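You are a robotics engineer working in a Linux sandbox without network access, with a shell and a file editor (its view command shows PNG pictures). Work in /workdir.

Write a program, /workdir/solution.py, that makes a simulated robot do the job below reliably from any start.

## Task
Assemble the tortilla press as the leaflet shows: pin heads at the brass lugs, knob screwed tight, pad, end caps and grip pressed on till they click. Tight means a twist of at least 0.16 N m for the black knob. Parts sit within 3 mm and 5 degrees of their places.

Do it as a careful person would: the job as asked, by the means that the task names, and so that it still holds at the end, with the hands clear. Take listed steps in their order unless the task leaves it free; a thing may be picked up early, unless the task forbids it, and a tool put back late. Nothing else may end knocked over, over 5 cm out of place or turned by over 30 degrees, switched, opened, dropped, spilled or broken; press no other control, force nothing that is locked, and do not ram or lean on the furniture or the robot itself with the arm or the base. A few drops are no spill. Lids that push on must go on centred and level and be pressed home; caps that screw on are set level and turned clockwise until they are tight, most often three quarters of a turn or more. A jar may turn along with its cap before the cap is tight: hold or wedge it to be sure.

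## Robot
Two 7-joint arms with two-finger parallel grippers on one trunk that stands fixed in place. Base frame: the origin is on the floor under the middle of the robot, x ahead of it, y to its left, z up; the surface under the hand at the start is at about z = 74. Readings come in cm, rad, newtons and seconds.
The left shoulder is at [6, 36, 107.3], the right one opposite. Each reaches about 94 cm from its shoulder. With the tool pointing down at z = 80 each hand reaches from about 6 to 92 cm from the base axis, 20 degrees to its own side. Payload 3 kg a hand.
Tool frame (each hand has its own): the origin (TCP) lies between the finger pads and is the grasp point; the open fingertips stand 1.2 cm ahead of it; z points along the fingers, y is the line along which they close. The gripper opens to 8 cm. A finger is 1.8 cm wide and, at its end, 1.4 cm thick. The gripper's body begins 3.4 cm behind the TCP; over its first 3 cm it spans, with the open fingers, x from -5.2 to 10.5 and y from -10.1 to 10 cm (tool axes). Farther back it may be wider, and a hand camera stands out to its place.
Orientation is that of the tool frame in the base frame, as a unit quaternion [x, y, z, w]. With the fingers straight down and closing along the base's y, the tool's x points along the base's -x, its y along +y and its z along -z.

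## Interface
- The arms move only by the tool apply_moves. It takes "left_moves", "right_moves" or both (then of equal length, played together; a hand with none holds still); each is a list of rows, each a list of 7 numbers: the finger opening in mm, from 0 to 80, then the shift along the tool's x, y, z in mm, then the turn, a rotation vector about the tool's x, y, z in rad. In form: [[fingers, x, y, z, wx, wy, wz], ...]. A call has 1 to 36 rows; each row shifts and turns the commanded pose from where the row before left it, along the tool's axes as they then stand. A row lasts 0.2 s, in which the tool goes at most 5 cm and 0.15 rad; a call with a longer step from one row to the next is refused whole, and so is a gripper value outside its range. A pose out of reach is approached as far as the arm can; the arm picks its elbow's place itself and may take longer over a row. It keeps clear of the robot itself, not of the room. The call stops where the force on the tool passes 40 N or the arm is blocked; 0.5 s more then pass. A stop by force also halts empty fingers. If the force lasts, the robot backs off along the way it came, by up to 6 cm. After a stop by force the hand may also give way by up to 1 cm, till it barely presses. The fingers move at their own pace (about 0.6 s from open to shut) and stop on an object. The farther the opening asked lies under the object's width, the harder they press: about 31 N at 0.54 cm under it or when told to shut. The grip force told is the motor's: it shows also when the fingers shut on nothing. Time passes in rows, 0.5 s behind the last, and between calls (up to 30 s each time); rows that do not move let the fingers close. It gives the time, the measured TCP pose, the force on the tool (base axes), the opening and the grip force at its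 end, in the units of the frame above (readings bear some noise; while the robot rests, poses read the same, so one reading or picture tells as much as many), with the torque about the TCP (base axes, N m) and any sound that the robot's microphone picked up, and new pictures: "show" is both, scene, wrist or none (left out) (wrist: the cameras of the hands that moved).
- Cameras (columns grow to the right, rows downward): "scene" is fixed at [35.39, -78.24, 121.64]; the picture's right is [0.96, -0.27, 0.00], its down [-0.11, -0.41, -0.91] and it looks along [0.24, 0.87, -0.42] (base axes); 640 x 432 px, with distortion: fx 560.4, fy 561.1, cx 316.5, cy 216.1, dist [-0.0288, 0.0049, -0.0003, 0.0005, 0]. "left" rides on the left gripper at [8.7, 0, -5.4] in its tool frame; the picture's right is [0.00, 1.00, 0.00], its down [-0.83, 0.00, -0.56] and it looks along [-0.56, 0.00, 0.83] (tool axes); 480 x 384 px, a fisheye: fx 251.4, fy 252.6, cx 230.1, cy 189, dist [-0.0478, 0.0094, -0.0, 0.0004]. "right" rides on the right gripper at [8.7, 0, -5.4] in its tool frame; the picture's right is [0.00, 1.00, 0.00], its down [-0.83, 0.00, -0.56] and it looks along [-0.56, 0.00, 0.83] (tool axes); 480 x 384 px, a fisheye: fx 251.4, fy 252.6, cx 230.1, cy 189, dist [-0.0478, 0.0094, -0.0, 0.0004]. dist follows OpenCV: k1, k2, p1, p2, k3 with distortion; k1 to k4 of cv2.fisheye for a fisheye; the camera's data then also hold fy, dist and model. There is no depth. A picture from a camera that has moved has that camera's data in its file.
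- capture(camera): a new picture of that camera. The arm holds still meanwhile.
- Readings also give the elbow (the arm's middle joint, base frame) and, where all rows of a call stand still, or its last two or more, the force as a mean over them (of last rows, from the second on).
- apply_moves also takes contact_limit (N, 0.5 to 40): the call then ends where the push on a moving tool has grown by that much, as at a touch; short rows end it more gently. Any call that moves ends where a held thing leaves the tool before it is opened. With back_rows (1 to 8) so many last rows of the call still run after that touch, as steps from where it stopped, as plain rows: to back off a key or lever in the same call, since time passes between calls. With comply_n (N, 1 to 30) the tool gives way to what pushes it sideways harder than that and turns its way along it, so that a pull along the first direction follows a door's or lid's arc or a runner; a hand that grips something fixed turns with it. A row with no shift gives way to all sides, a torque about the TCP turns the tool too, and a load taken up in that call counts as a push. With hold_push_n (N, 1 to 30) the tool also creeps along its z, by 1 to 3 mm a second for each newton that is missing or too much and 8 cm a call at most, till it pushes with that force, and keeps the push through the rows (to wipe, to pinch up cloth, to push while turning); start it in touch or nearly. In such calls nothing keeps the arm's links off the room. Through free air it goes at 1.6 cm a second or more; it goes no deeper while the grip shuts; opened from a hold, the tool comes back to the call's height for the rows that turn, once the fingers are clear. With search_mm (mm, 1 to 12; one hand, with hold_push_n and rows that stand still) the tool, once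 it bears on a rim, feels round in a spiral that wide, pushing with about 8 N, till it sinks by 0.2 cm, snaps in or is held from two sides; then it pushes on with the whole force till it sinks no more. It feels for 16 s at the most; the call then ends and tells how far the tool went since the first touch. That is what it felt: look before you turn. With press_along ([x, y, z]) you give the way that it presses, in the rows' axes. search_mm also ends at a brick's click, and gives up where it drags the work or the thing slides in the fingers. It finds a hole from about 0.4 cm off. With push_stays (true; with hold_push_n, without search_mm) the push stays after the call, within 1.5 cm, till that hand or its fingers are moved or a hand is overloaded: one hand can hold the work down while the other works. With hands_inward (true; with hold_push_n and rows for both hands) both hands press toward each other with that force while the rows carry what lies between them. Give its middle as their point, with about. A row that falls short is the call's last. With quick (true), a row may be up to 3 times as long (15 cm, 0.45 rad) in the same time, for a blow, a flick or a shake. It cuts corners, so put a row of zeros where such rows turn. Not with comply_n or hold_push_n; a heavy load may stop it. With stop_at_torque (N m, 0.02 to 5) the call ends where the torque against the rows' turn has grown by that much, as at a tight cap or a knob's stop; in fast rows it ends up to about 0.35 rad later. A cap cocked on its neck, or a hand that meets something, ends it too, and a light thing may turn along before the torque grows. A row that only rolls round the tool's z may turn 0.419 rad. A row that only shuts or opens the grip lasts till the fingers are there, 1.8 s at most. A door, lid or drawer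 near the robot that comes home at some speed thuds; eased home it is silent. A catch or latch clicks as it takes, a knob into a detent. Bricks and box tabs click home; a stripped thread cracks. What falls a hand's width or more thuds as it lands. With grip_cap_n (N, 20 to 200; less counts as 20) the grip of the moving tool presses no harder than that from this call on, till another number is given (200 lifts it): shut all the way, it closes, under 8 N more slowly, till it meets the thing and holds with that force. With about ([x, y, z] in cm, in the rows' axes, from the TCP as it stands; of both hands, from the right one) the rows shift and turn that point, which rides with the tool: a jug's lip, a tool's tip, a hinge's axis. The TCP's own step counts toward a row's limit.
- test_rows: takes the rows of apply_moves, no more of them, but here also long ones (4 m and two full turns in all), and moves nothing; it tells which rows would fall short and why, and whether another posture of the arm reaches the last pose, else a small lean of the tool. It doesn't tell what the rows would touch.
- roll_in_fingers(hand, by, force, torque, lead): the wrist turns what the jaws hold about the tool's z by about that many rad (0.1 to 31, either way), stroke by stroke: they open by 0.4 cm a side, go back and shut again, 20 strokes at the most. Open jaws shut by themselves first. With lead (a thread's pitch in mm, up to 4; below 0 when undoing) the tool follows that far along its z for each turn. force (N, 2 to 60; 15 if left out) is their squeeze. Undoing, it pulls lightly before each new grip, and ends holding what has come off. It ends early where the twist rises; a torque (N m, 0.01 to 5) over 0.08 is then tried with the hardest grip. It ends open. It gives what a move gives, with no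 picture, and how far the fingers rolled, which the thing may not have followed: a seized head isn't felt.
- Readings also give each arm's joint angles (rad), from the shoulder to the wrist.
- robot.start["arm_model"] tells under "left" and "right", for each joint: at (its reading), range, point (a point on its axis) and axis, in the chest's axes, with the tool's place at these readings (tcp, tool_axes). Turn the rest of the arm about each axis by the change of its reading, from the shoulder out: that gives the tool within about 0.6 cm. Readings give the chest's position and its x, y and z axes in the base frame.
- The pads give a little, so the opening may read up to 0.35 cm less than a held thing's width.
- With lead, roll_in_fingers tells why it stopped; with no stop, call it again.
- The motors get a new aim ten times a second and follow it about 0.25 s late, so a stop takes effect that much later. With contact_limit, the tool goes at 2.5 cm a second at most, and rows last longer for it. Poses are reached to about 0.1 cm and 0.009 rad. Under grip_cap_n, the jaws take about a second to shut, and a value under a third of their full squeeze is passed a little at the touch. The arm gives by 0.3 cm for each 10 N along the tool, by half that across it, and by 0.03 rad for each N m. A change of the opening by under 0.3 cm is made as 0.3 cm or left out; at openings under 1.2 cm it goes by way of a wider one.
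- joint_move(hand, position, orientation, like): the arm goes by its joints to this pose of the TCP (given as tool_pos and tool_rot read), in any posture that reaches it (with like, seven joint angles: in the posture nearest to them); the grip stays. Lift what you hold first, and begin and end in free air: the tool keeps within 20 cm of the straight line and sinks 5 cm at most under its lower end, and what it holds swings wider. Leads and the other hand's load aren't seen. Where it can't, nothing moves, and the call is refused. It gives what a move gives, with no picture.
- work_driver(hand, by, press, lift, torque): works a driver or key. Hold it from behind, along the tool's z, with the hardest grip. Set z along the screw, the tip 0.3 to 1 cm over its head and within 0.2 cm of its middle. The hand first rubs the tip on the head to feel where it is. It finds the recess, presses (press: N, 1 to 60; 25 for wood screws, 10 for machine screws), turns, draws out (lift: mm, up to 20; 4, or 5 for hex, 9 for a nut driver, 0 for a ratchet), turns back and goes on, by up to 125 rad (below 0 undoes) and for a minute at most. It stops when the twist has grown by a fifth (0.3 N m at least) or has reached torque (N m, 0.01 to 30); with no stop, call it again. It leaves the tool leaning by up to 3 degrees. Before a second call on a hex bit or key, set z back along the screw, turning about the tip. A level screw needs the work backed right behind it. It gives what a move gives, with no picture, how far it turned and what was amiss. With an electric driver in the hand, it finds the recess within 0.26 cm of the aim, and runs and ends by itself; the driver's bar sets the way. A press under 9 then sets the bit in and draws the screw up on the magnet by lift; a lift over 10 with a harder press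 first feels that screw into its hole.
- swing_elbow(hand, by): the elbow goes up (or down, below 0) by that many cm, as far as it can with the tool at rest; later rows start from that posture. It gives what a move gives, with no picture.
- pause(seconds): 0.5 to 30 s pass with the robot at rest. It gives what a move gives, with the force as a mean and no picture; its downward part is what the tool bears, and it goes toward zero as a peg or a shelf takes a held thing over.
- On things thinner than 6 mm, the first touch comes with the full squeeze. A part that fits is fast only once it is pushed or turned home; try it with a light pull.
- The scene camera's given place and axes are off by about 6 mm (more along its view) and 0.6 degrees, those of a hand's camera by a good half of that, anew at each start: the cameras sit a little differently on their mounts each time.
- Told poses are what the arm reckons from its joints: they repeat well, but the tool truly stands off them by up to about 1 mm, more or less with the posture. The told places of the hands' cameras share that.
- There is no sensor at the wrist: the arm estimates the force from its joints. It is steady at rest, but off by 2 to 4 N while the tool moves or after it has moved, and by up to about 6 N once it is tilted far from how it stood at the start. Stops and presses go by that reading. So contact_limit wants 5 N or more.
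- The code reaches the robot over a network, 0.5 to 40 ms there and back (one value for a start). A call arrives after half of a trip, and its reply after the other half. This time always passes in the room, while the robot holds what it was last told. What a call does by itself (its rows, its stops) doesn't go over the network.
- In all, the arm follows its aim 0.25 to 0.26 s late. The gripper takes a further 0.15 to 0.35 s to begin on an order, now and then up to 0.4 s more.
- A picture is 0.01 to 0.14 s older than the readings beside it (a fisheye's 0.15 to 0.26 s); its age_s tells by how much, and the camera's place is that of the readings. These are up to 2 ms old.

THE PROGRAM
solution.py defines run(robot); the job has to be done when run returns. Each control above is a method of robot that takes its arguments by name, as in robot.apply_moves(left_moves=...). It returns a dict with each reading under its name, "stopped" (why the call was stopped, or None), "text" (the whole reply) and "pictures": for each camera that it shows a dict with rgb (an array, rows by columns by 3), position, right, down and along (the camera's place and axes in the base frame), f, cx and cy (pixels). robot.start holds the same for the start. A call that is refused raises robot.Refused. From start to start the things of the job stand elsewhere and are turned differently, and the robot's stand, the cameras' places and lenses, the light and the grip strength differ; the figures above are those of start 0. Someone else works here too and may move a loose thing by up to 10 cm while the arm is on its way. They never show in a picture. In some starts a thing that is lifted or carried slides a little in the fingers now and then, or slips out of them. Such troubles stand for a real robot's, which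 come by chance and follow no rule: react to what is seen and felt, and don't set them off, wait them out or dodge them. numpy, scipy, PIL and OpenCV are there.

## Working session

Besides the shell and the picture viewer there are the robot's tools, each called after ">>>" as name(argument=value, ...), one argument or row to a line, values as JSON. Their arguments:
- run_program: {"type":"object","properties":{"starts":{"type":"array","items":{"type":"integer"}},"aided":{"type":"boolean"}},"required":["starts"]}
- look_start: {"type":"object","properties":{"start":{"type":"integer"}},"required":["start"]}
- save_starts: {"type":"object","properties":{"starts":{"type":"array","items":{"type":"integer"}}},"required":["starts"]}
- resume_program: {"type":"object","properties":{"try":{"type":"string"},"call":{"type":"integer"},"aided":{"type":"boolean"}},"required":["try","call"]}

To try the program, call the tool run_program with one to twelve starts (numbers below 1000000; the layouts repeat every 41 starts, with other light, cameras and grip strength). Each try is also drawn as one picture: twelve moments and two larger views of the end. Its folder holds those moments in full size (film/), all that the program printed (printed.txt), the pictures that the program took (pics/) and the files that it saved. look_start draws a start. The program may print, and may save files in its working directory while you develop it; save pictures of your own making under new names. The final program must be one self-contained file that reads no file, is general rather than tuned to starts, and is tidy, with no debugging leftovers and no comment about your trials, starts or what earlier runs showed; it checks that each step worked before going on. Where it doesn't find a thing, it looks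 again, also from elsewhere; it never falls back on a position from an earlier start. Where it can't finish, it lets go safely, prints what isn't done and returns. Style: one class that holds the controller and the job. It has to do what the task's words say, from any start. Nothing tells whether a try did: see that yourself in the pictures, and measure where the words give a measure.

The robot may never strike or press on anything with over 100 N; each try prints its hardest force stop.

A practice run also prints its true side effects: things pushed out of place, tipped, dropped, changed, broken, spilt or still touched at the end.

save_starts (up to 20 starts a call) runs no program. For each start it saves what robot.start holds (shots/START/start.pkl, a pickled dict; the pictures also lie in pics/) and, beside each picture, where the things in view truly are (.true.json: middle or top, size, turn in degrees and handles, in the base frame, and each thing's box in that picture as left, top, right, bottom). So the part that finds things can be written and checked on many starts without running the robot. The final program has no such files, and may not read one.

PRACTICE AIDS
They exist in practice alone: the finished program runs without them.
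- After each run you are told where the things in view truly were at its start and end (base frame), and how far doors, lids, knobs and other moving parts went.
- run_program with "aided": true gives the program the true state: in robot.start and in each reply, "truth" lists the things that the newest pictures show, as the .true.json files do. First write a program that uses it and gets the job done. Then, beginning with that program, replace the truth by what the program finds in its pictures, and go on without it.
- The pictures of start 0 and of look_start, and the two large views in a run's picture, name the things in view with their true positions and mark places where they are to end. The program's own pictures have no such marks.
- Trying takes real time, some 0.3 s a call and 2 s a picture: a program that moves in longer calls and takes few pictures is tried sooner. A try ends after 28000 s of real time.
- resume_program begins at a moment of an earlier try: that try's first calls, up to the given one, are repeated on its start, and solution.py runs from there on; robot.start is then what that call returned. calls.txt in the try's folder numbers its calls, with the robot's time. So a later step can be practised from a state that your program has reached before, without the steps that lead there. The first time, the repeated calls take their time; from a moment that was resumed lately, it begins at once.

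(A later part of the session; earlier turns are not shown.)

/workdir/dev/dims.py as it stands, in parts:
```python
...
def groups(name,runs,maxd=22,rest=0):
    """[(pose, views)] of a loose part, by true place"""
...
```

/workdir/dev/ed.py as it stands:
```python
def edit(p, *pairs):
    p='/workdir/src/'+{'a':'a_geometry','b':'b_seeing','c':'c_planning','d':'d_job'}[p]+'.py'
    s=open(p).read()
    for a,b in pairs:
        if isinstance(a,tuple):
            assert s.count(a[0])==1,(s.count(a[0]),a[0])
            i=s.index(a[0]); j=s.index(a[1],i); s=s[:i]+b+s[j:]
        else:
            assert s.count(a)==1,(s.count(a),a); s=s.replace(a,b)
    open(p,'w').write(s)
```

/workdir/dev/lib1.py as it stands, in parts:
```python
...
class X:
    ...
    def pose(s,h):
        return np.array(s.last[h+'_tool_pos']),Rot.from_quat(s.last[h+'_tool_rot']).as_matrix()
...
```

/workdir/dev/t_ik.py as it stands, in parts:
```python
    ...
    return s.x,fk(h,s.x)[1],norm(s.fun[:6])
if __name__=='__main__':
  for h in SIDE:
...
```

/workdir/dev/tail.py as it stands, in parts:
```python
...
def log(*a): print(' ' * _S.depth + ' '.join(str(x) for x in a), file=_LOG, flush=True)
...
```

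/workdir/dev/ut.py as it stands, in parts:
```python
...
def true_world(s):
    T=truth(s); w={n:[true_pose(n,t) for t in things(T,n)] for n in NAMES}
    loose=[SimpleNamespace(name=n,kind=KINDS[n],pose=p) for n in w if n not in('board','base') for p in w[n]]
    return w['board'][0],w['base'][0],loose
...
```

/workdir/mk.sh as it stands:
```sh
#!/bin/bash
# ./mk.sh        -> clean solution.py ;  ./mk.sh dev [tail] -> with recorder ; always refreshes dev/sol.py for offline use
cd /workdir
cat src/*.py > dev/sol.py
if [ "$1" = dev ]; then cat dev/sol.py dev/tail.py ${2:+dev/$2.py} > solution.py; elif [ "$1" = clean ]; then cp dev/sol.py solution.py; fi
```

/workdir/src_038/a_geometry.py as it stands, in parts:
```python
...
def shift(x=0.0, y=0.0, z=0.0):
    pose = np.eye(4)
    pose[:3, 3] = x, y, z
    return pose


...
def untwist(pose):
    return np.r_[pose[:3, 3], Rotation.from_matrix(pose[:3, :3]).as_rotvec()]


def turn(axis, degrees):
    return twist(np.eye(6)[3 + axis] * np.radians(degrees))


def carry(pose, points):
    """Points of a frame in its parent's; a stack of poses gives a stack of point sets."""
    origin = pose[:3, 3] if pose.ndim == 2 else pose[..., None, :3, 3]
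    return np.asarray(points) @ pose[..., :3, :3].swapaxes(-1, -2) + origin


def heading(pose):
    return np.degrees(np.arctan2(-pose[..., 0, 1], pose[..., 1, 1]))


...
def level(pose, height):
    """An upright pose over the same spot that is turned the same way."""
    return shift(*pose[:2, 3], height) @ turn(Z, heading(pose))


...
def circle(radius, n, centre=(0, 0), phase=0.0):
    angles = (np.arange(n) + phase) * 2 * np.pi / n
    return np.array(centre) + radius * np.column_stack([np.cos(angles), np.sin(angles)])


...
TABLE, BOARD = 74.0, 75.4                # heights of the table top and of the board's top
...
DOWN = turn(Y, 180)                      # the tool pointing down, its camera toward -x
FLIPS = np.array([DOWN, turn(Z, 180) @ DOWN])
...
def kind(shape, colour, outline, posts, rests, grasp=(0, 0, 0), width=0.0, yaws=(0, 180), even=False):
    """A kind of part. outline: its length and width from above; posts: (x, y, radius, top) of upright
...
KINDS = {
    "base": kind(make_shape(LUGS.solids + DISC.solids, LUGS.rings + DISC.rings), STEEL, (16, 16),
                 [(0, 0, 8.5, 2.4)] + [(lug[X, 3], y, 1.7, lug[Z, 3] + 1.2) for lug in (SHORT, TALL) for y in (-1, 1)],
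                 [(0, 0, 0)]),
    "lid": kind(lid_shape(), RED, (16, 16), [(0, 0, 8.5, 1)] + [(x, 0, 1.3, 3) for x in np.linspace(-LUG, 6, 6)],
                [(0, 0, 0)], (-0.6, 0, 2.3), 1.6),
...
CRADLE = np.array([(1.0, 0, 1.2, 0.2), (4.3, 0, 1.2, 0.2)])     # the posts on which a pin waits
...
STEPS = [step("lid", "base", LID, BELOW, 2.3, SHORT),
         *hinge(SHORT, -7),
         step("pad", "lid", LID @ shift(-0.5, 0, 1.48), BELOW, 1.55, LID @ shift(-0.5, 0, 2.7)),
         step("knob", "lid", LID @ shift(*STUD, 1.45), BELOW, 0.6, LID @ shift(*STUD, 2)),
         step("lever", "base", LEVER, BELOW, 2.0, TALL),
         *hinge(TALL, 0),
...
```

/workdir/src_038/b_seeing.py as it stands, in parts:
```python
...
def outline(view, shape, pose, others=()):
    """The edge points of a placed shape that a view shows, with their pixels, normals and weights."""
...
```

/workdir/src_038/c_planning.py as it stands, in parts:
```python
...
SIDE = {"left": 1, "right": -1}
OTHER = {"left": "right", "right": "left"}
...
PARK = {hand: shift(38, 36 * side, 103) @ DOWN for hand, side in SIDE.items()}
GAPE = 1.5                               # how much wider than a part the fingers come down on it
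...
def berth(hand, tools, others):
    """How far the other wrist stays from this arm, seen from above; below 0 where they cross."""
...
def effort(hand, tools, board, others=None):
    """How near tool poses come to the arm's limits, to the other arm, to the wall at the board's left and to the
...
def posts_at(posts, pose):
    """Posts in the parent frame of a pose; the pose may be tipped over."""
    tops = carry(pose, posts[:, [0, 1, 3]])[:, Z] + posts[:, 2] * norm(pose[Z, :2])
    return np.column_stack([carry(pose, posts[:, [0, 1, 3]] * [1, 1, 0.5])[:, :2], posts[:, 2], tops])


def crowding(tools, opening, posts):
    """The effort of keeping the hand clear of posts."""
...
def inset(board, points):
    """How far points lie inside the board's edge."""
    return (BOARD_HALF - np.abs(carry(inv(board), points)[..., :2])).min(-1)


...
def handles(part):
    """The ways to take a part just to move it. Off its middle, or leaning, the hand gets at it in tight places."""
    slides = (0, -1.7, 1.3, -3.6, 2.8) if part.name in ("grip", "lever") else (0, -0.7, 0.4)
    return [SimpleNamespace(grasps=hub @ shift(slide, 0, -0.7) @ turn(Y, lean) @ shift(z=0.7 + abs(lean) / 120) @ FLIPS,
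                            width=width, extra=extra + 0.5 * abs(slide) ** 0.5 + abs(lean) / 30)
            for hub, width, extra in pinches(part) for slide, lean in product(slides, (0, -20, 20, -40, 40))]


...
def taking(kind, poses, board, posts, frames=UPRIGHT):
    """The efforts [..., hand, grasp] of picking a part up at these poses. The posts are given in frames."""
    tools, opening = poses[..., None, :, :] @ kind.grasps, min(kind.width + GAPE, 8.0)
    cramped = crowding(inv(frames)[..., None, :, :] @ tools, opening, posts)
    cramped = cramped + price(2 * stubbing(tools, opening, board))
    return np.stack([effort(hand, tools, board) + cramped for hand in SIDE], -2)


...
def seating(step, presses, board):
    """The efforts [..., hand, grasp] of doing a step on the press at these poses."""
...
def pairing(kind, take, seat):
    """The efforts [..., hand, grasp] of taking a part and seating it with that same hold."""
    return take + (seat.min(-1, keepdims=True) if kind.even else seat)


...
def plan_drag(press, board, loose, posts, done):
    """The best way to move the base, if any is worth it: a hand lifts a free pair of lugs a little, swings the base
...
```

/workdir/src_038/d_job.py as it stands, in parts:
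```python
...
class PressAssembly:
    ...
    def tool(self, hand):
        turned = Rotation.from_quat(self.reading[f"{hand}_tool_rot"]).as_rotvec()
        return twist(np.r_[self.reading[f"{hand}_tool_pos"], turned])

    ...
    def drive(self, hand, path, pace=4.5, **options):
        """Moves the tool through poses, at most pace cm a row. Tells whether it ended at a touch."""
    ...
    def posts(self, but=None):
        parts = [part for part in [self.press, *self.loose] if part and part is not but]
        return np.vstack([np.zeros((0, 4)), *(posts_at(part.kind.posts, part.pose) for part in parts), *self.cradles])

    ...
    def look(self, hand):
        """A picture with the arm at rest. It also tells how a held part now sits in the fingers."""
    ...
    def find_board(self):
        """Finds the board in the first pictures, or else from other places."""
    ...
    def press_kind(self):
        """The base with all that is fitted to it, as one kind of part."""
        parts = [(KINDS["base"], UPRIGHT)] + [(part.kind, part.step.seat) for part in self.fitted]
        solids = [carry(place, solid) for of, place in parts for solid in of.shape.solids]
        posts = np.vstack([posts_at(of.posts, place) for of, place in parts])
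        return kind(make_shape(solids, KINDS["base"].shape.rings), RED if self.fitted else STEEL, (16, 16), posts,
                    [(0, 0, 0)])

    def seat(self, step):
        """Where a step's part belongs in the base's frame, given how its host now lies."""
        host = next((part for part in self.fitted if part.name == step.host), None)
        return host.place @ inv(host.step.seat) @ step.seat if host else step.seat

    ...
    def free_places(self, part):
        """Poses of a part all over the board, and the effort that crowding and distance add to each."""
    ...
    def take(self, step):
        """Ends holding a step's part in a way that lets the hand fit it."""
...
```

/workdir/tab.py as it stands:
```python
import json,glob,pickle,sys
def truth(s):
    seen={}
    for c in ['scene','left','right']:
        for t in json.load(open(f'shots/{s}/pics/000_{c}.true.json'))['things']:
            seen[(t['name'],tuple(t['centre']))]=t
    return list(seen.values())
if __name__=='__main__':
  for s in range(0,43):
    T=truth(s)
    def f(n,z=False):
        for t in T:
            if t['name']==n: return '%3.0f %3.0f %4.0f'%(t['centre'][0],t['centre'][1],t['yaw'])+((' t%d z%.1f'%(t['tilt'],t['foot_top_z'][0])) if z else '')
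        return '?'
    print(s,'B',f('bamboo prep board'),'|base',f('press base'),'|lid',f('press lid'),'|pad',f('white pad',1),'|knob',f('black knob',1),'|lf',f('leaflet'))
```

```bash
cd /workdir && nproc && cat > dev/t_moved.py <<'EOF'
# can the planner take a part after somebody has moved it?   t_moved.py reps seed [names]
from ut import *
from multiprocessing import Pool
from collections import Counter
class Done(Exception): pass
class Fake(PressAssembly):
    def __init__(s,board,press,loose):
        s.board=board; s.loose=loose; s.fitted=[]; s.held=None; s.fallen=set(); s.trace=[]
        s.cradles=[posts_at(CRADLE,p.pose) for p in loose if p.name=='pin']
        s.press=SimpleNamespace(name='press',kind=s.press_kind(),pose=press)
    def locate(s,part,hand=None): pass
    def survey(s,*a,**k): pass
    def place_base(s):
        for _ in range(7):
            p=plan_drag(s.press.pose,s.board,s.loose,s.posts(s.press),len(s.fitted))
            if p is None: return
            s.press.pose=p[2][-1]; s.trace.append('drag')
    def pick(s,hand,part,kind,index):
        s.held=SimpleNamespace(part=part,hand=hand,hold=inv(kind.grasps[index]),sure=True); s.loose=[o for o in s.loose if o is not part]
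        s.trace.append('pick %s%s'%(part.name,'(%.1f)'%kind.extra if hasattr(kind,'extra') else ''))
    def put_down(s,pose):
        s.held.part.pose=pose; s.loose.insert(0,s.held.part); s.held=None
def outline2d(name,pose):
    sh=KINDS[name].shape; return [cv2.convexHull(carry(pose,so.reshape(-1,3))[:,:2].astype(np.float32)) for so in sh.solids]
def gap(a,b):
    g=99
    for p in a:
        for q in b:
            if norm(p.mean((0,1))-q.mean((0,1)))>30: continue
            if cv2.intersectConvexConvex(p,q)[0]>0: return -1
            g=min(g,min(-cv2.pointPolygonTest(p,tuple(map(float,x[0])),True) for x in q),min(-cv2.pointPolygonTest(q,tuple(map(float,x[0])),True) for x in p))
    return g
import copy
def one(s):
    rng=np.random.default_rng(s*100+int(sys.argv[2])); board,press,loose=true_world(s); j=Fake(board,press,loose); out=[]
    for k,st in enumerate(STEPS):
        if k==0: j.place_base()
        if len(sys.argv)<4 or st.name in sys.argv[3]:
          for rep in range(int(sys.argv[1])):
            f=Fake(board,j.press.pose,[copy.copy(p) for p in j.loose]); f.cradles=j.cradles; f.fitted=list(j.fitted); f.press.kind=j.press.kind
            part=next(p for p in f.loose if p.name==st.name); p0=part.pose
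            oth=[h for p in f.loose if p is not part for h in outline2d(p.name,p.pose)]+outline2d('base',f.press.pose)
            oth+=[cv2.convexHull(circle(.9,8,c[:2]).astype(np.float32)) for cr in j.cradles for c in cr]
            for _ in range(50):
                a=rng.uniform(0,6.283); c=shift(*p0[:3,3]); P=shift(*rng.uniform(5,10)*np.array([np.cos(a),np.sin(a)]))@c@turn(Z,rng.uniform(-10,10))@inv(c)@p0
                if st.name=='pin': P=level(P,BOARD+.9)@turn(Y,5.6)
                g=gap(outline2d(st.name,P),oth)
                if g>.4 and inset(board,carry(P,part.kind.shape.centre))>min(part.kind.outline[1]/2,4): break
            else: continue
            part.pose=P; res='?'
            for attempt in range(3):
                try: f.take(st); res='ok'; break
                except RuntimeError as e: res=str(e)
            out.append((s,k,st.name,res,len(f.trace),g,carry(inv(board),P[:3,3])[:2],f.trace))
        try: j.take(st)
        except RuntimeError as e: out.append((s,k,st.name,'UNDISTURBED '+str(e),0,0,0,j.trace)); break
        part=j.held.part; j.held=None; part.step=st; part.place=st.seat; j.fitted.append(part); j.press.kind=j.press_kind()
    return out
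if __name__=='__main__':
    with Pool(os.cpu_count()) as p: R=sum(p.map(one,range(41),1),[])
    for n in KINDS:
        r=[x for x in R if x[2]==n]
        if r: print(n,len(r),'direct',sum(x[3]=='ok' and x[4]==1 for x in r),'ok',sum(x[3]=='ok' for x in r),dict(Counter(x[3][:22] for x in r if x[3]!='ok')),Counter(t for x in r for t in x[7] if '(' in t).most_common(6))
    for x in [x for x in R if x[3]!='ok'][:40]: print(x[:3],x[3][:20],'gap %.1f'%x[5],x[6],x[7][:5])
EOF
time ./py dev/t_moved.py 3 1
```

```text
2
lid 123 direct 119 ok 122 {'no hand can take the l': 1} [('pick lid(0.7)', 1), ('pick lid(1.1)', 1)]
pin 246 direct 152 ok 245 {'no hand can take the p': 1} [('pick pin(1.0)', 47), ('pick pin(1.2)', 20), ('pick pin(0.7)', 9), ('pick pin(0.0)', 7), ('pick pin(0.3)', 4), ('pick pin(1.4)', 2)]
cap 246 direct 163 ok 246 {} [('pick cap(0.0)', 40), ('pick cap(0.4)', 18), ('pick cap(0.7)', 9), ('pick cap(1.1)', 6), ('pick cap(0.3)', 4), ('pick cap(0.8)', 2)]
pad 123 direct 85 ok 114 {'no hand can take the p': 9} [('pick pad(0.0)', 11), ('pick pad(1.1)', 5), ('pick pad(0.7)', 4), ('pick pad(0.3)', 2), ('pick pad(1.6)', 2), ('pick pad(2.0)', 2)]
knob 123 direct 108 ok 123 {} [('pick knob(0.8)', 15)]
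lever 123 direct 98 ok 114 {'no hand can take the l': 9} [('pick lever(0.8)', 12), ('pick lever(0.9)', 1), ('pick lever(0.6)', 1)]
grip 123 direct 77 ok 123 {} [('pick grip(0.0)', 42), ('pick grip(0.7)', 4)]
(2, 5, 'lever') no hand can take the gap 1.2 [  9.33 -31.74] []
(5, 3, 'pad') no hand can take the gap 4.7 [-14.82  12.01] []
(5, 3, 'pad') no hand can take the gap 6.0 [-15.01  16.37] []
(5, 3, 'pad') no hand can take the gap 6.8 [-11.6  15.4] []
(5, 5, 'lever') no hand can take the gap 1.6 [  5.01 -32.64] []
(7, 3, 'pad') no hand can take the gap 1.7 [-16.09  29.7 ] []
(7, 3, 'pad') no hand can take the gap 4.6 [-12.16  18.42] []
(7, 3, 'pad') no hand can take the gap 1.6 [-14.17  24.36] []
(10, 1, 'pin') no hand can take the gap 0.5 [ -4.01 -21.29] []
(10, 5, 'lever') no hand can take the gap 1.6 [  6.61 -32.26] []
(14, 5, 'lever') no hand can take the gap 1.1 [  5.5  -32.58] []
(17, 5, 'lever') no hand can take the gap 1.4 [  5.46 -32.1 ] []
(20, 0, 'lid') no hand can take the gap 13.2 [12.33 32.34] []
(20, 3, 'pad') no hand can take the gap 2.9 [-12.16  19.51] []
(20, 3, 'pad') no hand can take the gap 1.1 [-9.67 16.37] ['drag']
(20, 3, 'pad') no hand can take the gap 0.4 [-12.91  14.76] ['drag']
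(29, 5, 'lever') no hand can take the gap 2.6 [  7.06 -33.46] ['drag']
(30, 5, 'lever') no hand can take the gap 0.4 [  2.96 -26.04] []
(31, 5, 'lever') no hand can take the gap 1.8 [  6.25 -32.99] []
(34, 5, 'lever') no hand can take the gap 2.5 [  6.9 -33.3] []
real	4m14.089s
user	8m13.990s
sys	0m4.118s
```

```bash
cd /workdir && cat > /tmp/t.py <<'EOF'
import sys; sys.argv=['x','1','1']
from t_moved import *
for s,name,uv in [(5,'pad',(-14.8,12)),(5,'pad',(-11.6,15.4)),(7,'pad',(-12.16,18.4)),(20,'pad',(-12.16,19.5)),(20,'lid',(12.33,32.34)),(5,'lever',(5,-32.64)),(34,'lever',(6.9,-33.3))]:
    board,press,loose=true_world(s); j=Fake(board,press,loose); j.place_base()
    k=[st.name for st in STEPS].index(name)
    for st in STEPS[:k]:
        j.take(st); part=j.held.part; j.held=None; part.step=st; part.place=st.seat; j.fitted.append(part); j.press.kind=j.press_kind()
    part=next(p for p in j.loose if p.name==name); part.pose=part.pose.copy(); part.pose[:2,3]=carry(board,(*uv,0))[:2]
    posts=j.posts(part); ways=handles(part)
    T=np.array([taking(w,part.pose,board,posts).min()+w.extra for w in ways])
    E=np.array([[effort(h,part.pose@w.grasps,board).min() for h in SIDE] for w in ways]); C=np.array([crowding(part.pose@w.grasps,w.width+GAPE,posts).min() for w in ways])
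    places,eff=j.free_places(part); seat=seating(STEPS[k],j.press.pose,board)
    seq=pairing(part.kind,taking(part.kind,places,board,posts),seat-seat.min()).min((-1,-2))
    print(s,name,part.pose[:2,3],'press',j.press.pose[:2,3],heading(j.press.pose),'take',np.sort(T)[:4],'eff',E.min(0),'crowd',C.min(),'places',len(places),(seq<10).sum(),'seat',seat.ravel())
EOF
cp /tmp/t.py dev/_t.py; ./py dev/_t.py
```

```text
5 pad [51.3  7.4] press [58.07 -6.05] -144.0 take [14.4  14.69 14.72 14.82] eff [0. 0.] crowd 0.0 places 4590 4182 seat [0.01 0.04 0.43 0.  ]
5 pad [54.5 10.8] press [58.07 -6.05] -144.0 take [14.35 14.4  14.67 14.71] eff [0. 0.] crowd 0.0 places 4590 4182 seat [0.01 0.04 0.43 0.  ]
7 pad [39.14  5.3 ] press [ 43.4 -11.3] 81.0 take [14.4  14.72 14.9  15.2 ] eff [0. 0.] crowd 0.0 places 4482 3934 seat [13.63  0.    0.   13.56]
20 pad [60.03 23.41] press [64.46  9.34] -107.00000000000001 take [14.68 14.85 14.95 15.  ] eff [0. 0.] crowd 0.0 places 4590 3180 seat [ 0.    0.48 13.12  0.14]
20 lid [84.95 35.39] press [64.46  9.34] -107.00000000000001 take [1.42 1.75 1.82 2.08] eff [ 0.73 18.37] crowd 0.0 places 555 555 seat [ 0.    0.77 13.12  0.45]
5 lever [ 71.1  -37.24] press [58.07 -6.05] -144.0 take [13.21 13.49 13.92 14.07] eff [15.15  0.01] crowd 12.904328728085895 places 3302 2933 seat [0.01 0.34 0.45 0.3 ]
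34 lever [ 63.62 -21.82] press [48.65 12.73] 43.0 take [ 1.58 12.46 13.03 13.12] eff [0.03 0.01] crowd 0.0 places 3294 2906 seat [0.04 0.31 0.01 0.39]
```

```bash
cd /workdir && cat > dev/_t.py <<'EOF'
from ut import *
import re
R=[]
for f in sorted(glob.glob('runs/03[5-8]*/log.txt')):
    prev={}
    for l in open(f):
        m=re.match(r'\s*\.\d+ (\w) (joint|apply).* at \[\s*(\S+)\s+(\S+)\s+([\d.]+)\s*\]',l)
        if m:
            h='left' if m[1]=='l' else 'right'; p=np.array([float(x) for x in m.groups()[2:]]); T=shift(*p)@DOWN
            if m[2]=='joint':
                b=min(berth(h,T,PARK[OTHER[h]]),berth(OTHER[h],PARK[OTHER[h]],T)); R.append((round(float(b),1),f[5:16],h,p,prev.get(h)))
            prev[h]=p
R.sort(key=lambda r:r[0])
for r in R[:25]: print(r)
T=shift(52.4,22.9,90)@DOWN; print(berth('right',T,PARK['left']),berth('left',PARK['left'],T))
EOF
./py dev/_t.py; grep -h "REFUSED\|refused" runs/03[3-7]*/log.txt | head; sed -n '/REFUSED/,$p' runs/038_start157/log.txt | grep -A14 "put_down" | cut -c1-150 | head -50
```

```text
(19.1, '036_start10', 'right', array([51.29, 22.34, 88.32]), array([ 54.8 , -17.11,  76.8 ]))
(19.7, '037_start29', 'right', array([43.44, 17.02, 88.52]), array([ 37.99, -36.04, 103.02]))
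(19.8, '035_start16', 'left', array([ 49.65, -19.98,  88.51]), array([ 37.96,  36.03, 103.  ]))
(20.2, '035_start1/', 'right', array([47.57, 18.19, 89.99]), array([ 68.68, -28.27,  76.81]))
(20.8, '035_start7/', 'right', array([53.37, 21.92, 88.47]), array([ 38.  , -36.04, 103.  ]))
(21.1, '036_start18', 'left', array([ 51.07, -19.48,  88.5 ]), array([ 37.99,  36.03, 103.05]))
(21.1, '038_start18', 'left', array([ 51.13, -19.45,  88.5 ]), array([ 37.98,  36.  , 102.99]))
(21.3, '036_start21', 'right', array([42.1 , 15.09, 90.01]), array([61.28, -9.77, 76.8 ]))
(21.3, '036_start23', 'right', array([44.74, 15.77, 88.52]), array([ 38.  , -36.01, 103.01]))
(21.3, '037_start30', 'left', array([ 50.56, -18.82,  88.48]), array([ 38.01,  35.97, 103.02]))
(21.3, '038_start23', 'right', array([44.73, 15.81, 88.54]), array([ 38.  , -36.05, 103.02]))
(21.7, '035_start13', 'left', array([ 54.14, -21.56,  89.36]), array([64.9 , 24.62, 77.75]))
(21.7, '037_start26', 'right', array([48.16, 16.81, 88.47]), array([ 38.03, -36.04, 103.01]))
(22.1, '037_start32', 'left', array([ 52.71, -19.48,  88.46]), array([ 37.99,  36.07, 103.  ]))
(22.4, '035_start1/', 'right', array([51.89, 18.4 , 89.68]), array([ 37.94, -36.03, 103.01]))
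(22.4, '037_start39', 'left', array([ 54.86, -21.23,  88.41]), array([ 37.98,  36.08, 102.95]))
(22.6, '038_start21', 'right', array([46.73, 15.2 , 88.49]), array([ 38.02, -36.04, 103.03]))
(22.7, '037_start29', 'right', array([49.27, 16.32, 88.49]), array([ 37.99, -36.04, 102.98]))
(23.0, '037_start24', 'right', array([52.67, 18.23, 90.01]), array([ 64.1 , -26.19,  76.7 ]))
(23.2, '035_start36', 'right', array([53.76, 19.01, 88.55]), array([ 73.94, -24.91,  76.95]))
(23.2, '035_start7/', 'left', array([ 43.19, -13.37,  89.03]), array([40.02, 15.29, 77.44]))
(23.5, '035_start15', 'left', array([ 57.62, -22.78,  88.54]), array([ 38.03,  36.  , 103.05]))
(23.9, '035_start7/', 'left', array([ 48.05, -14.28,  88.73]), array([ 37.98,  36.03, 102.97]))
(24.1, '038_start33', 'left', array([ 44.86, -12.85,  89.34]), array([66.27, 24.1 , 77.75]))
(24.2, '035_start33', 'left', array([ 45.  , -12.83,  89.28]), array([75.63, 25.51, 77.67]))
19.467151820438186 19.467151820437838
  !! SETBACK the robot refused a move
  !! SETBACK the robot refused a move
```

```bash
cd /workdir && n=$(grep -n "didn't go home" runs/038_start18/log.txt | head -1 | cut -d: -f1); sed -n "$((n-75)),$((n+3))p" runs/038_start18/log.txt | grep -v "joint t" | cut -c1-170 | sed 's/{.contact_limit.: /{/; s/the call ended.*//' | head -80
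```

```text
 > lower lid @85
  .87 l apply {7} at [51.36  4.51 80.53] F [0.6, 0.0, -3.5] op 1.58 stopped in row 19 (left hand): the force on the tool changed by as much as was asked;
  short_by -0.00
 short_by -0.00
 fingers l 2.3 2.29
 .89 l apply {7} at [51.33  4.5  83.98] F [0.6, 0.2, -0.6] op 2.29
 > inspect lid @89
  press ['v018', 'v019'] share 0.65 at [50.85  4.85] 147.7 err [ 0.05 -0.05  0.  ] dyaw -0.3 tilt 0
  measure lid ['v018', 'v019'] share 0.62 misfit [-0.08  0.03 -0.   -0.    0.    0.02] err [ 0.09 -0.03 -0.  ] dyaw -0.3 tilt 0
> do_step 1 pin @97
 > locate pin @97
  find pin v021 | share 0.55 at [ 51.12 -18.52  77.  ] h 90 up 1.00 err [-0.    0.01  0.  ] dyaw -179.5 tilt 90
 > pick left pin @108
  track pin ['v022'] share 0.59 err [-0.04 -0.02  0.  ] dyaw -179.5 tilt 90
  .117 l apply {9} at [ 51.13 -19.53  77.59] F [1.2, 0.1, 0.9] op 3.19
  fingers l 0.0 1.67
 > line_up pin @119
  hold v023 share 0.75 [ 0.03  0.04 -0.06 -0.17 -2.58  0.27] err [-0.04  0.08 -0.02] dyaw -173.4 tilt 91
  press ['v023'] share 0.62 at [50.84  4.86] 147.7 err [ 0.04 -0.04  0.  ] dyaw -0.3 tilt 0
  .125 l apply {9} at [65.09  7.81 79.82] F [0.2, -0.1, -0.6] op 1.67
  hold v024 share 0.61 [ 0.03  0.04 -0.06 -0.25 -5.08  0.61] err [ 0.01  0.12 -0.14] dyaw 174.9 tilt 89
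  press ['v023', 'v024'] share 0.64 at [50.86  4.86] 147.8 err [ 0.06 -0.04  0.  ] dyaw -0.2 tilt 0
 > thread_pin pin @127
  short_by 6.06
  > slide_in pin @128
   short_by 6.08
   .129 l apply {6} at [64.47  6.79 79.79] F [0.8, 0.3, -1.2] op 1.67 stopped in row 6 (left hand): the force on the tool changed by as much as was asked
  short_by 5.80
  short_by 5.80
  short_by 5.80
  > slide_in pin @130
   short_by 6.13
   .131 l apply {6} at [64.52  6.79 79.8 ] F [1.1, 0.9, -0.8] op 1.67 stopped in row 7 (left hand): the force on the tool changed by as much as was asked
  short_by 5.80
  short_by 5.80
  short_by 5.80
  > slide_in pin @132
   short_by 6.09
   .133 l apply {6} at [64.49  6.77 79.81] F [1.4, 1.5, -1.9] op 1.67 stopped in row 6 (left hand): the force on the tool changed by as much as was asked
  short_by 5.80
  short_by 5.80
  short_by 5.80
  > slide_in pin @134
   short_by 6.12
   .135 l apply {6} at [64.49  6.78 79.75] F [0.8, -0.2, -1.1] op 1.67 stopped in row 8 (left hand): the force on the tool changed by as much as was aske
  short_by 5.76
  short_by 5.76
  short_by 5.76
  > slide_in pin @136
   short_by 6.13
   .137 l apply {6} at [64.35  6.66 79.78] F [1.6, 1.1, -0.3] op 1.67 stopped in row 8 (left hand): the force on the tool changed by as much as was asked
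  short_by 5.61
  short_by 5.61
  short_by 5.61
  > slide_in pin @138
   short_by 5.88
   .139 l apply {6} at [64.33  6.48 79.85] F [1.0, -0.1, -0.7] op 1.67 stopped in row 8 (left hand): the force on the tool changed by as much as was aske
  short_by 5.44
  short_by 5.44
  short_by 5.45
  > slide_in pin @140
   short_by 5.74
   .141 l apply {6} at [64.31  6.4  79.76] F [0.7, 0.7, -1.2] op 1.67 stopped in row 8 (left hand): the force on the tool changed by as much as was asked
  short_by 5.32
  short_by 5.32
 short_by 5.32
 short_by 5.32
 !! SETBACK the pin didn't go home
> recover @143
 > locate press @143
```

```bash
cd /workdir && n=$(grep -n "didn't go home" runs/038_start18/log.txt | head -1 | cut -d: -f1); sed -n "$((n+3)),$((n+150))p" runs/038_start18/log.txt | grep -v "joint t\|short_by\|slide_in" | cut -c1-150 | sed 's/{.contact_limit.: /{/; s/stopped in.*/STOP/' | head -64; echo; grep -h -A8 "> line_up pin" runs/03[78]*/log.txt | grep hold | awk '{print}' | sed 's/.*share//' | cut -c1-95 | awk 'NR%2==0' | head -60
```

```text
  hold v025 share 0.59 [  0.09   0.06  -0.12  -0.43 -11.07   0.87] err [ 0.22  0.04 -0.46] dyaw 179.9 tilt 90
  hold v026 share 0.43 [  0.09   0.05  -0.12  -0.34 -10.62   0.76] err [-0.11 -0.02 -0.46] dyaw -179.9 tilt 90
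  find press v026 | share 0.65 at [50.81  4.62 75.4 ] h 146 up 1.00 err [ 0.11 -0.08  0.  ] dyaw 0.1 tilt 0
 measure lid ['v025', 'v026'] share 0.66 misfit [-0.08  0.03 -0.    0.    0.    0.24] err [ 0.07 -0.04 -0.  ] dyaw 0.2 tilt 0
 press ['v025', 'v026'] share 0.69 at [50.75  4.68] 146.0 err [ 0.05 -0.02  0.  ] dyaw -0.0 tilt 0
> do_step 1 pin @151
 > line_up pin @151
  hold v027 share 0.65 [ 0.08  0.03 -0.12 -0.19 -5.64  0.6 ] err [-0.04  0.13 -0.2 ] dyaw -179.6 tilt 90
  press ['v027'] share 0.62 at [50.73  4.7 ] 146.1 err [ 0.03 -0.    0.  ] dyaw 0.1 tilt 0
  .157 l apply {9} at [65.05  7.25 79.72] F [-0.5, -0.1, 0.4] op 1.67
  hold v028 share 0.61 [ 0.08  0.04 -0.06 -0.29 -6.99  0.82] err [-0.11  0.16 -0.31] dyaw 163.8 tilt 85
  press ['v027', 'v028'] share 0.64 at [50.73  4.72] 146.2 err [0.03 0.02 0.  ] dyaw 0.2 tilt 0
 > thread_pin pin @159
   .161 l apply {6} at [64.38  6.3  79.77] F [1.1, 0.2, 0.2] op 1.67 STOP
   .163 l apply {6} at [64.38  6.2  79.78] F [0.1, 1.4, -0.6] op 1.67 STOP
   .165 l apply {6} at [64.41  6.19 79.8 ] F [0.6, -0.1, 0.3] op 1.67 STOP
   .167 l apply {6} at [64.31  6.16 79.76] F [0.2, 0.3, -0.1] op 1.67 STOP
   .169 l apply {6} at [64.32  6.12 79.8 ] F [0.2, 0.9, 0.6] op 1.67 STOP
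   .171 l apply {6} at [64.27  6.12 79.75] F [-0.1, 0.4, -0.5] op 1.67 STOP
   .173 l apply {6} at [63.76  5.25 79.79] F [0.7, 0.4, -0.3] op 1.67
   .174 l apply {6} at [62.93  3.98 79.77] F [0.6, 2.3, 0.3] op 1.67
   .175 l apply {6} at [62.21  2.9  79.74] F [3.7, 2.4, 2.5] op 1.67
   .176 l apply {6} at [61.56  1.95 79.87] F [1.4, 3.1, 2.2] op 1.67 STOP
 !! SETBACK the pin didn't go home
> recover @178
 > locate press @178
  hold v029 share 0.14 [  0.15   0.04  -0.05  -0.25 -12.99   0.84] err [-0.25  0.34 -2.39] dyaw 105.4 tilt 57
  hold v030 share 0.38 [  0.15  -0.03  -0.06   0.31 -13.79   0.41] err [ 0.37 -0.21 -2.38] dyaw 105.0 tilt 57
  find press v030 | share 0.66 at [50.71  4.51 75.4 ] h 145 up 1.00 err [ 0.01 -0.09  0.  ] dyaw 0.2 tilt 0
 measure lid ['v029', 'v030'] share 0.67 misfit [-0.06  0.03 -0.    0.    0.    0.27] err [ 0.06  0.03 -0.  ] dyaw 0.3 tilt 0
 press ['v029', 'v030'] share 0.66 at [50.68  4.56] 145.0 err [-0.02 -0.04  0.  ] dyaw -0.0 tilt 0
> do_step 1 pin @186
 > line_up pin @186
  hold v031 share 0.11 [  0.15  -0.03  -0.06   0.31 -13.79   0.41] err [-0.21 -0.27 -2.43] dyaw 105.8 tilt 57
  press ['v031'] share 0.62 at [50.66  4.59] 145.1 err [-0.04 -0.01  0.  ] dyaw 0.1 tilt 0
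  .192 l apply {9} at [65.03  6.97 79.82] F [0.6, 0.7, -0.7] op 1.67
  hold v032 share 0.13 [  0.15  -0.03  -0.06   0.31 -13.79   0.41] err [-0.75 -0.6  -2.19] dyaw 108.1 tilt 43
  press ['v031', 'v032'] share 0.64 at [50.66  4.63] 145.2 err [-0.04  0.03  0.  ] dyaw 0.2 tilt 0
  !! SETBACK the pin has shifted in the fingers
> recover @194
 > put_down @194
  hold v033 share 0.11 [  0.15  -0.03  -0.06   0.31 -13.79   0.41] err [ 0.82  0.02 -2.13] dyaw 102.6 tilt 45
  .199 l apply {6} at [65.89 -6.89 76.82] F [0.2, 0.1, 1.1] op 1.67 STOP
  fingers l 2.6 2.57
  .201 l apply {7} at [65.04 -6.82 80.19] F [0.4, -1.0, -1.4] op 2.57
 > locate press @201
  find press v035 | share 0.67 at [50.72  4.49 75.4 ] h 145 up 1.00 err [ 0.02 -0.11  0.  ] dyaw 0.2 tilt 0
 measure lid ['v034', 'v035'] share 0.67 misfit [-0.07  0.04 -0.    0.    0.    0.23] err [ 0.06  0.02 -0.  ] dyaw 0.3 tilt 0
 press ['v034', 'v035'] share 0.73 at [50.68  4.55] 145.0 err [-0.02 -0.05  0.  ] dyaw 0.0 tilt 0
> do_step 1 pin @209
 > locate pin @209
  find pin v037 | share 0.48 at [68.2  -6.76 76.3 ] h 2 up 1.00 err [ 0.02  0.11 -0.03] dyaw -161.4 tilt 95
 > pick right pin @220
  track pin ['v038'] share 0.49 err [-0.06  0.12 -0.03] dyaw -161.8 tilt 95
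  .224 r apply {9} at [67.26 -6.76 77.02] F [0.0, -0.6, 0.3] op 3.22
  fingers r 0.0 1.67
 > line_up pin @226
  hold v039 share 0.64 [ 0.04  0.01 -0.02  0.02  5.46  0.42] err [ 0.03 -0.01  0.43] dyaw -175.3 tilt 91
  press ['v039'] share 0.62 at [50.67  4.59] 145.2 err [-0.03 -0.01  0.  ] dyaw 0.2 tilt 0
  .232 r apply {9} at [65.09  6.88 79.84] F [0.4, -1.1, -0.2] op 1.67
  hold v040 share 0.59 [ 0.05 -0.   -0.02  0.06  2.72  0.29] err [0.02 0.03 0.26] dyaw -163.2 tilt 96
  press ['v039', 'v040'] share 0.63 at [50.72  4.55] 145.3 err [ 0.02 -0.05  0.  ] dyaw 0.3 tilt 0
 > thread_pin pin @234
   .236 r apply {6} at [64.32  5.93 79.85] F [-0.1, -1.2, -0.4] op 1.67 STOP

 0.48 [-0.01 -0.   -0.01  0.02 -0.51  0.01] err [-0.04 -0.03  0.07] dyaw -177.8 tilt 91
 0.47 [-0.    0.   -0.12 -0.02 -0.59 -0.07] err [-0.04 -0.04  0.13] dyaw -177.0 tilt 91
 0.43 [ 0.02  0.01  0.09 -0.03  1.42 -0.09] err [0.   0.03 0.3 ] dyaw -166.9 tilt 94
 0.45 [-0.   -0.01 -0.08  0.06 -0.12  0.08] err [0.09 0.01 0.08] dyaw 177.2 tilt 89
 0.49 [ 0.01  0.01  0.13 -0.04 -0.12  0.02] err [ 0.12 -0.02  0.1 ] dyaw -175.6 tilt 92
 0.57 [ 0.01 -0.   -0.06  0.01  0.44  0.06] err [ 0.01 -0.01  0.12] dyaw -176.0 tilt 91
 0.54 [-0.02  0.   -0.05 -0.01 -0.4  -0.11] err [ 0.07 -0.05  0.07] dyaw -179.8 tilt 90
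 0.51 [ 0.09 -0.02 -0.05  0.1  -0.17  0.16] err [ 0.06 -0.08  0.07] dyaw 179.6 tilt 90
 0.52 [ 0.04 -0.    0.01  0.01 -0.44  0.05] err [-0.14  0.1   0.13] dyaw -179.9 tilt 90
 0.60 [ 0.02  0.   -0.03  0.01 -0.25  0.13] err [-0.15  0.1   0.04] dyaw 179.9 tilt 90
 0.55 [ 0.01 -0.01  0.02  0.03 -0.62  0.11] err [-0.06  0.01  0.  ] dyaw -179.1 tilt 90
 0.67 [ 0.01 -0.01 -0.05  0.06  2.02  0.18] err [0.11 0.08 0.15] dyaw -175.2 tilt 91
 0.49 [-0.01  0.01 -0.11 -0.03  0.12 -0.32] err [ 0.11 -0.19  0.03] dyaw 177.3 tilt 90
 0.53 [ 0.01  0.   -0.04 -0.01  0.33 -0.1 ] err [ 0.06 -0.16  0.01] dyaw 176.8 tilt 89
 0.55 [-0.02 -0.   -0.06  0.01  1.08 -0.13] err [-0.07  0.06  0.12] dyaw -179.0 tilt 91
 0.56 [ 0.01 -0.01 -0.1   0.05  0.05  0.18] err [-0.12 -0.05  0.08] dyaw 179.8 tilt 90
 0.48 [-0.01 -0.   -0.02  0.01 -0.31  0.06] err [-0.04 -0.09  0.13] dyaw -178.8 tilt 90
 0.48 [-0.03  0.   -0.01 -0.01 -0.54  0.02] err [0.03 0.01 0.08] dyaw -179.6 tilt 90
 0.42 [ 0.06 -0.01  0.07  0.06 -1.78  0.12] err [-0.01 -0.01  0.27] dyaw -64.9 tilt 95
 0.54 [ 0.    0.01  0.05 -0.04 -0.87 -0.02] err [ 0.03 -0.04  0.1 ] dyaw -178.7 tilt 90
 0.50 [ 0.   -0.    0.11  0.01 -0.8  -0.14] err [-0.01 -0.02  0.06] dyaw -178.7 tilt 90
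 0.52 [-0.    0.    0.   -0.   -0.6   0.01] err [-0.05 -0.03  0.13] dyaw -178.2 tilt 90
 0.56 [-0.01  0.   -0.12 -0.02  1.62 -0.16] err [ 0.09 -0.01  0.16] dyaw -18.2 tilt 91
 0.43 [ 0.03  0.01 -0.04 -0.04 -0.05 -0.14] err [0.02 0.1  0.06] dyaw -177.8 tilt 90
 0.54 [ 0.05 -0.    0.04  0.01 -0.21 -0.06] err [-0.01 -0.15  0.07] dyaw -178.9 tilt 90
 0.56 [-0.01 -0.    0.03  0.03  1.5   0.1 ] err [ 0.1  -0.13  0.09] dyaw -176.5 tilt 91
 0.54 [-0.01  0.    0.    0.   -0.73 -0.05] err [0.03 0.07 0.05] dyaw -178.3 tilt 91
 0.53 [-0.01 -0.02 -0.01  0.07 -0.6   0.19] err [0.03 0.07 0.13] dyaw 178.6 tilt 90
 0.61 [ 0.03  0.04 -0.06 -0.25 -5.08  0.61] err [ 0.01  0.12 -0.14] dyaw 174.9 tilt 89
 0.61 [ 0.08  0.04 -0.06 -0.29 -6.99  0.82] err [-0.11  0.16 -0.31] dyaw 163.8 tilt 85
 0.13 [  0.15  -0.03  -0.06   0.31 -13.79   0.41] err [-0.75 -0.6  -2.19] dyaw 108.1 tilt 43
 0.59 [ 0.05 -0.   -0.02  0.06  2.72  0.29] err [0.02 0.03 0.26] dyaw -163.2 tilt 96
 0.57 [ 0.02 -0.    0.    0.01  0.09 -0.04] err [-0.03 -0.02  0.11] dyaw -175.9 tilt 91
 0.52 [ 0.02  0.01  0.05 -0.03 -0.53 -0.05] err [-0.03  0.07  0.05] dyaw -178.4 tilt 91
 0.51 [ 0.01  0.01 -0.08 -0.02 -0.49  0.11] err [-0.01  0.1   0.03] dyaw -177.3 tilt 91
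 0.44 [-0.   -0.01 -0.24  0.04  1.94  0.02] err [0.   0.03 0.17] dyaw -174.7 tilt 92
 0.50 [-0.01 -0.02 -0.07  0.09 -0.53  0.02] err [-0.02  0.02  0.12] dyaw -176.0 tilt 91
 0.58 [ 0.01  0.    0.04 -0.01 -0.67 -0.08] err [-0.03  0.03  0.12] dyaw -179.4 tilt 90
 0.55 [-0.06  0.01  0.02 -0.05 -0.57 -0.21] err [-0.02  0.14  0.05] dyaw 177.9 tilt 90
 0.52 [-0.02  0.01 -0.   -0.02  0.81 -0.02] err [ 0.    0.01 -0.06] dyaw 36.6 tilt 89
 0.46 [ 0.02  0.02  0.05 -0.09  0.5  -0.25] err [-0.04 -0.02  0.02] dyaw -176.2 tilt 91
 0.57 [-0.03  0.   -0.03 -0.02 -0.67 -0.16] err [-0.04 -0.09  0.03] dyaw 179.1 tilt 90
 0.50 [ 0.04  0.01 -0.05 -0.02 -0.43 -0.06] err [ 0.02 -0.08  0.02] dyaw 178.5 tilt 90
 0.58 [ 0.05 -0.    0.06  0.01 -0.7  -0.02] err [-0.04  0.05  0.06] dyaw -178.1 tilt 91
 0.50 [-0.04 -0.01  0.08  0.05  0.05  0.35] err [-0.13  0.03  0.09] dyaw -178.1 tilt 90
 0.59 [ 0.09  0.02 -0.09 -0.09  2.14 -0.11] err [-0.1   0.08  0.06] dyaw -176.4 tilt 91
 0.50 [ 0.   -0.   -0.05  0.01 -0.45  0.02] err [-0.02  0.09  0.04] dyaw -178.0 tilt 90
 0.50 [ 0.02 -0.01 -0.01  0.02 -0.25  0.05] err [-0.03 -0.04  0.07] dyaw -178.4 tilt 91
 0.42 [ 0.01 -0.01  0.08  0.04  0.34  0.07] err [0.02 0.07 0.27] dyaw -164.1 tilt 93
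 0.49 [ 0.01 -0.    0.01  0.   -0.43 -0.05] err [0.03 0.06 0.14] dyaw -177.7 tilt 91
```

```bash
cd /workdir && ./py - <<'EOF'
from ed import edit
edit('c',
('PARK = {hand: shift(38, 36 * side, 103)','PARK = {hand: shift(36, 39 * side, 103)'),
('(PARK[OTHER[hand]], 19)','(PARK[OTHER[hand]], 23.5)'),
('''    slides = (0, -1.7, 1.3, -3.6, 2.8) if part.name in ("grip", "lever") else (0, -0.7, 0.4)
''','''    slides = {"grip": (0, -1.7, 1.3, -3.6, 2.8), "lever": (0, -2, 2, -4, 4, -6, 6, -8)}.get(part.name, (0, -0.7, 0.4))
'''))
edit('d',
('''PIN_AIMS = (0, 0), (2, 0), (-1.5, 0), (4, 0), (1, 1.5), (1, -1.5), (6, 0)       # how far a pin may droop and swerve
''','''PIN_AIMS = (0, 0), (2, 0), (-1.5, 0), (4, 0), (-3.5, 0), (1, 1.5), (1, -1.5), (6, 0)     # a pin's droop and swerve
'''))
EOF
cat > dev/x_lever.py <<'EOF'

def dev_run(job):
    job.survey(job.find_board())
    for slide in (-5, 4, -8, 6):
        part = next(p for p in job.loose if p.name == 'lever')
        job.locate(part)
        way = SimpleNamespace(grasps=part.kind.grasps[0] @ inv(DOWN) @ shift(slide) @ FLIPS, width=part.kind.width)
        pose = part.pose
        job.pick('right', part, way, int(np.argmin(effort('right', pose @ way.grasps, job.board))))
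        h0 = job.held.hold
        job.look('right'); job.drive('right', [shift(0, -3, 3) @ job.aim['right']], 3.0); job.look('right')
        t = [t for t in _S.truth if t['name'] == 'press lever'][0]
        print(slide, untwist(job.held.hold @ inv(h0)) * np.repeat([1, 57.3], 3), t['centre'], t['tilt'], job.tool('right')[:3, 3], job.reading['right_contact_force'])
        job.put_down(pose)
EOF
./mk.sh dev x_lever; sed -i 's/if st.name==.pin.: P=level(P,BOARD+.9)@turn(Y,5.6)/P=level(P,BOARD+.9)@turn(Y,5.6) if st.name=="pin" else level(P,BOARD+part.kind.rests[0][Z,3])/' dev/t_moved.py; grep -n "P=level" dev/t_moved.py
```

```text
46:                P=level(P,BOARD+.9)@turn(Y,5.6) if st.name=="pin" else level(P,BOARD+part.kind.rests[0][Z,3])
```

>>> run_program(
  starts=[419],
  aided=true,
)

```text
start 419: the program ran to its end; ended at 207 s after 108 calls; force stops 0; side effects: none; picture: runs/039_start419/film.png
truly, at the start (base frame, cm): press base middle [57.2, 8.2, 79.3], turned -91.0 degrees; press lid middle [61.3, 29.6, 76.9], turned 76.0 degrees; press lever middle [55.2, -27.3, 76.2], turned -91.0 degrees; steel pin middle [42.3, -12.8, 77.0], turned 179.0 degrees; steel pin middle [48.8, -12.9, 77.0], turned 179.0 degrees; white pad middle [39.1, 28.5, 76.3], turned 50.0 degrees; black knob middle [44.8, 45.8, 76.8], turned -143.0 degrees; wooden grip middle [62.1, -20.4, 76.7], turned -91.0 degrees; black end cap middle [58.0, -6.9, 76.2], turned 89.0 degrees; black end cap middle [63.9, -12.5, 76.2], turned 89.0 degrees; bamboo prep board middle [55.2, 8.2, 75.5], turned -91.0 degrees; leaflet middle [89.5, 14.4, 87.3], turned -95.0 degrees
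truly, at the end (base frame, cm): press base middle [57.2, 8.2, 79.3], turned -91.0 degrees; press lid middle [61.3, 29.6, 76.9], turned 76.0 degrees; press lever middle [55.3, -27.3, 76.2], turned -91.0 degrees; steel pin middle [42.3, -12.8, 77.0], turned 179.0 degrees; steel pin middle [48.8, -12.9, 77.0], turned 179.0 degrees; white pad middle [39.1, 28.5, 76.3], turned 50.0 degrees; black knob middle [44.8, 45.8, 76.8], turned -143.0 degrees; wooden grip middle [62.1, -20.4, 76.7], turned -91.0 degrees; black end cap middle [58.0, -6.9, 76.2], turned 89.0 degrees; black end cap middle [63.9, -12.5, 76.2], turned 89.0 degrees; short stadium wall middle [72.0, -59.5, 77.7], turned 0.0 degrees; short stadium wall middle [72.0, -63.5, 77.7], turned 0.0 degrees; bamboo prep board middle [55.2, 8.2, 75.5], turned -91.0 degrees; wall holder middle [72.0, -65.5, 75.2], turned -90.0 degrees; long stadium wall middle [72.0, -67.5, 77.7], turned 0.0 degrees
-5 [ 0.01 -0.    0.16 -0.15  1.57 -0.07] [55.1, -30.3, 83.2] 90 [ 53.16 -30.21  83.75] [0.1, 0.0, -2.4]
4 [-0.   -0.02  0.05 -0.02 -1.11  0.18] [55.2, -30.3, 83.2] 90 [ 62.33 -30.36  83.72] [0.3, 1.0, -3.1]
-8 [ 0.01  0.    0.06  0.09  0.86 -0.13] [55.2, -30.3, 83.1] 90 [ 50.29 -30.21  83.71] [0.5, 0.5, -2.6]
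6 [-0.   -0.02  0.01  0.   -1.3   0.17] [55.4, -30.3, 83.2] 90 [ 64.44 -30.42  83.75] [1.1, 1.1, -3.0]
setbacks: []
```

```bash
cd /workdir && ./mk.sh lib && time ./py dev/t_moved.py 4 2 lever,lid,pad | cut -c1-250; ./py dev/t5.py "range(41)" 2 5 | grep -c BAD
```

```text
lid 164 direct 159 ok 164 {} [('pick lid(0.7)', 1), ('pick lid(0.0)', 1)]
pad 164 direct 129 ok 164 {} [('pick pad(0.0)', 18), ('pick pad(1.1)', 4), ('pick pad(1.6)', 3), ('pick pad(0.7)', 3), ('pick pad(1.0)', 2), ('pick pad(0.4)', 2)]
lever 164 direct 130 ok 164 {} [('pick lever(1.0)', 10), ('pick lever(0.7)', 9), ('pick lever(1.2)', 7), ('pick lever(1.4)', 4)]
0
real	2m13.173s
user	4m14.117s
sys	0m3.162s
```

```bash
cd /workdir && ./mk.sh clean && cp -r src src_040 && python3 -c "import ast;ast.parse(open('solution.py').read())" && wc solution.py && md5sum solution.py
```

```text
 1581 10587 86099 solution.py
3daa4472f524f0298daab02f67096d71  solution.py
```

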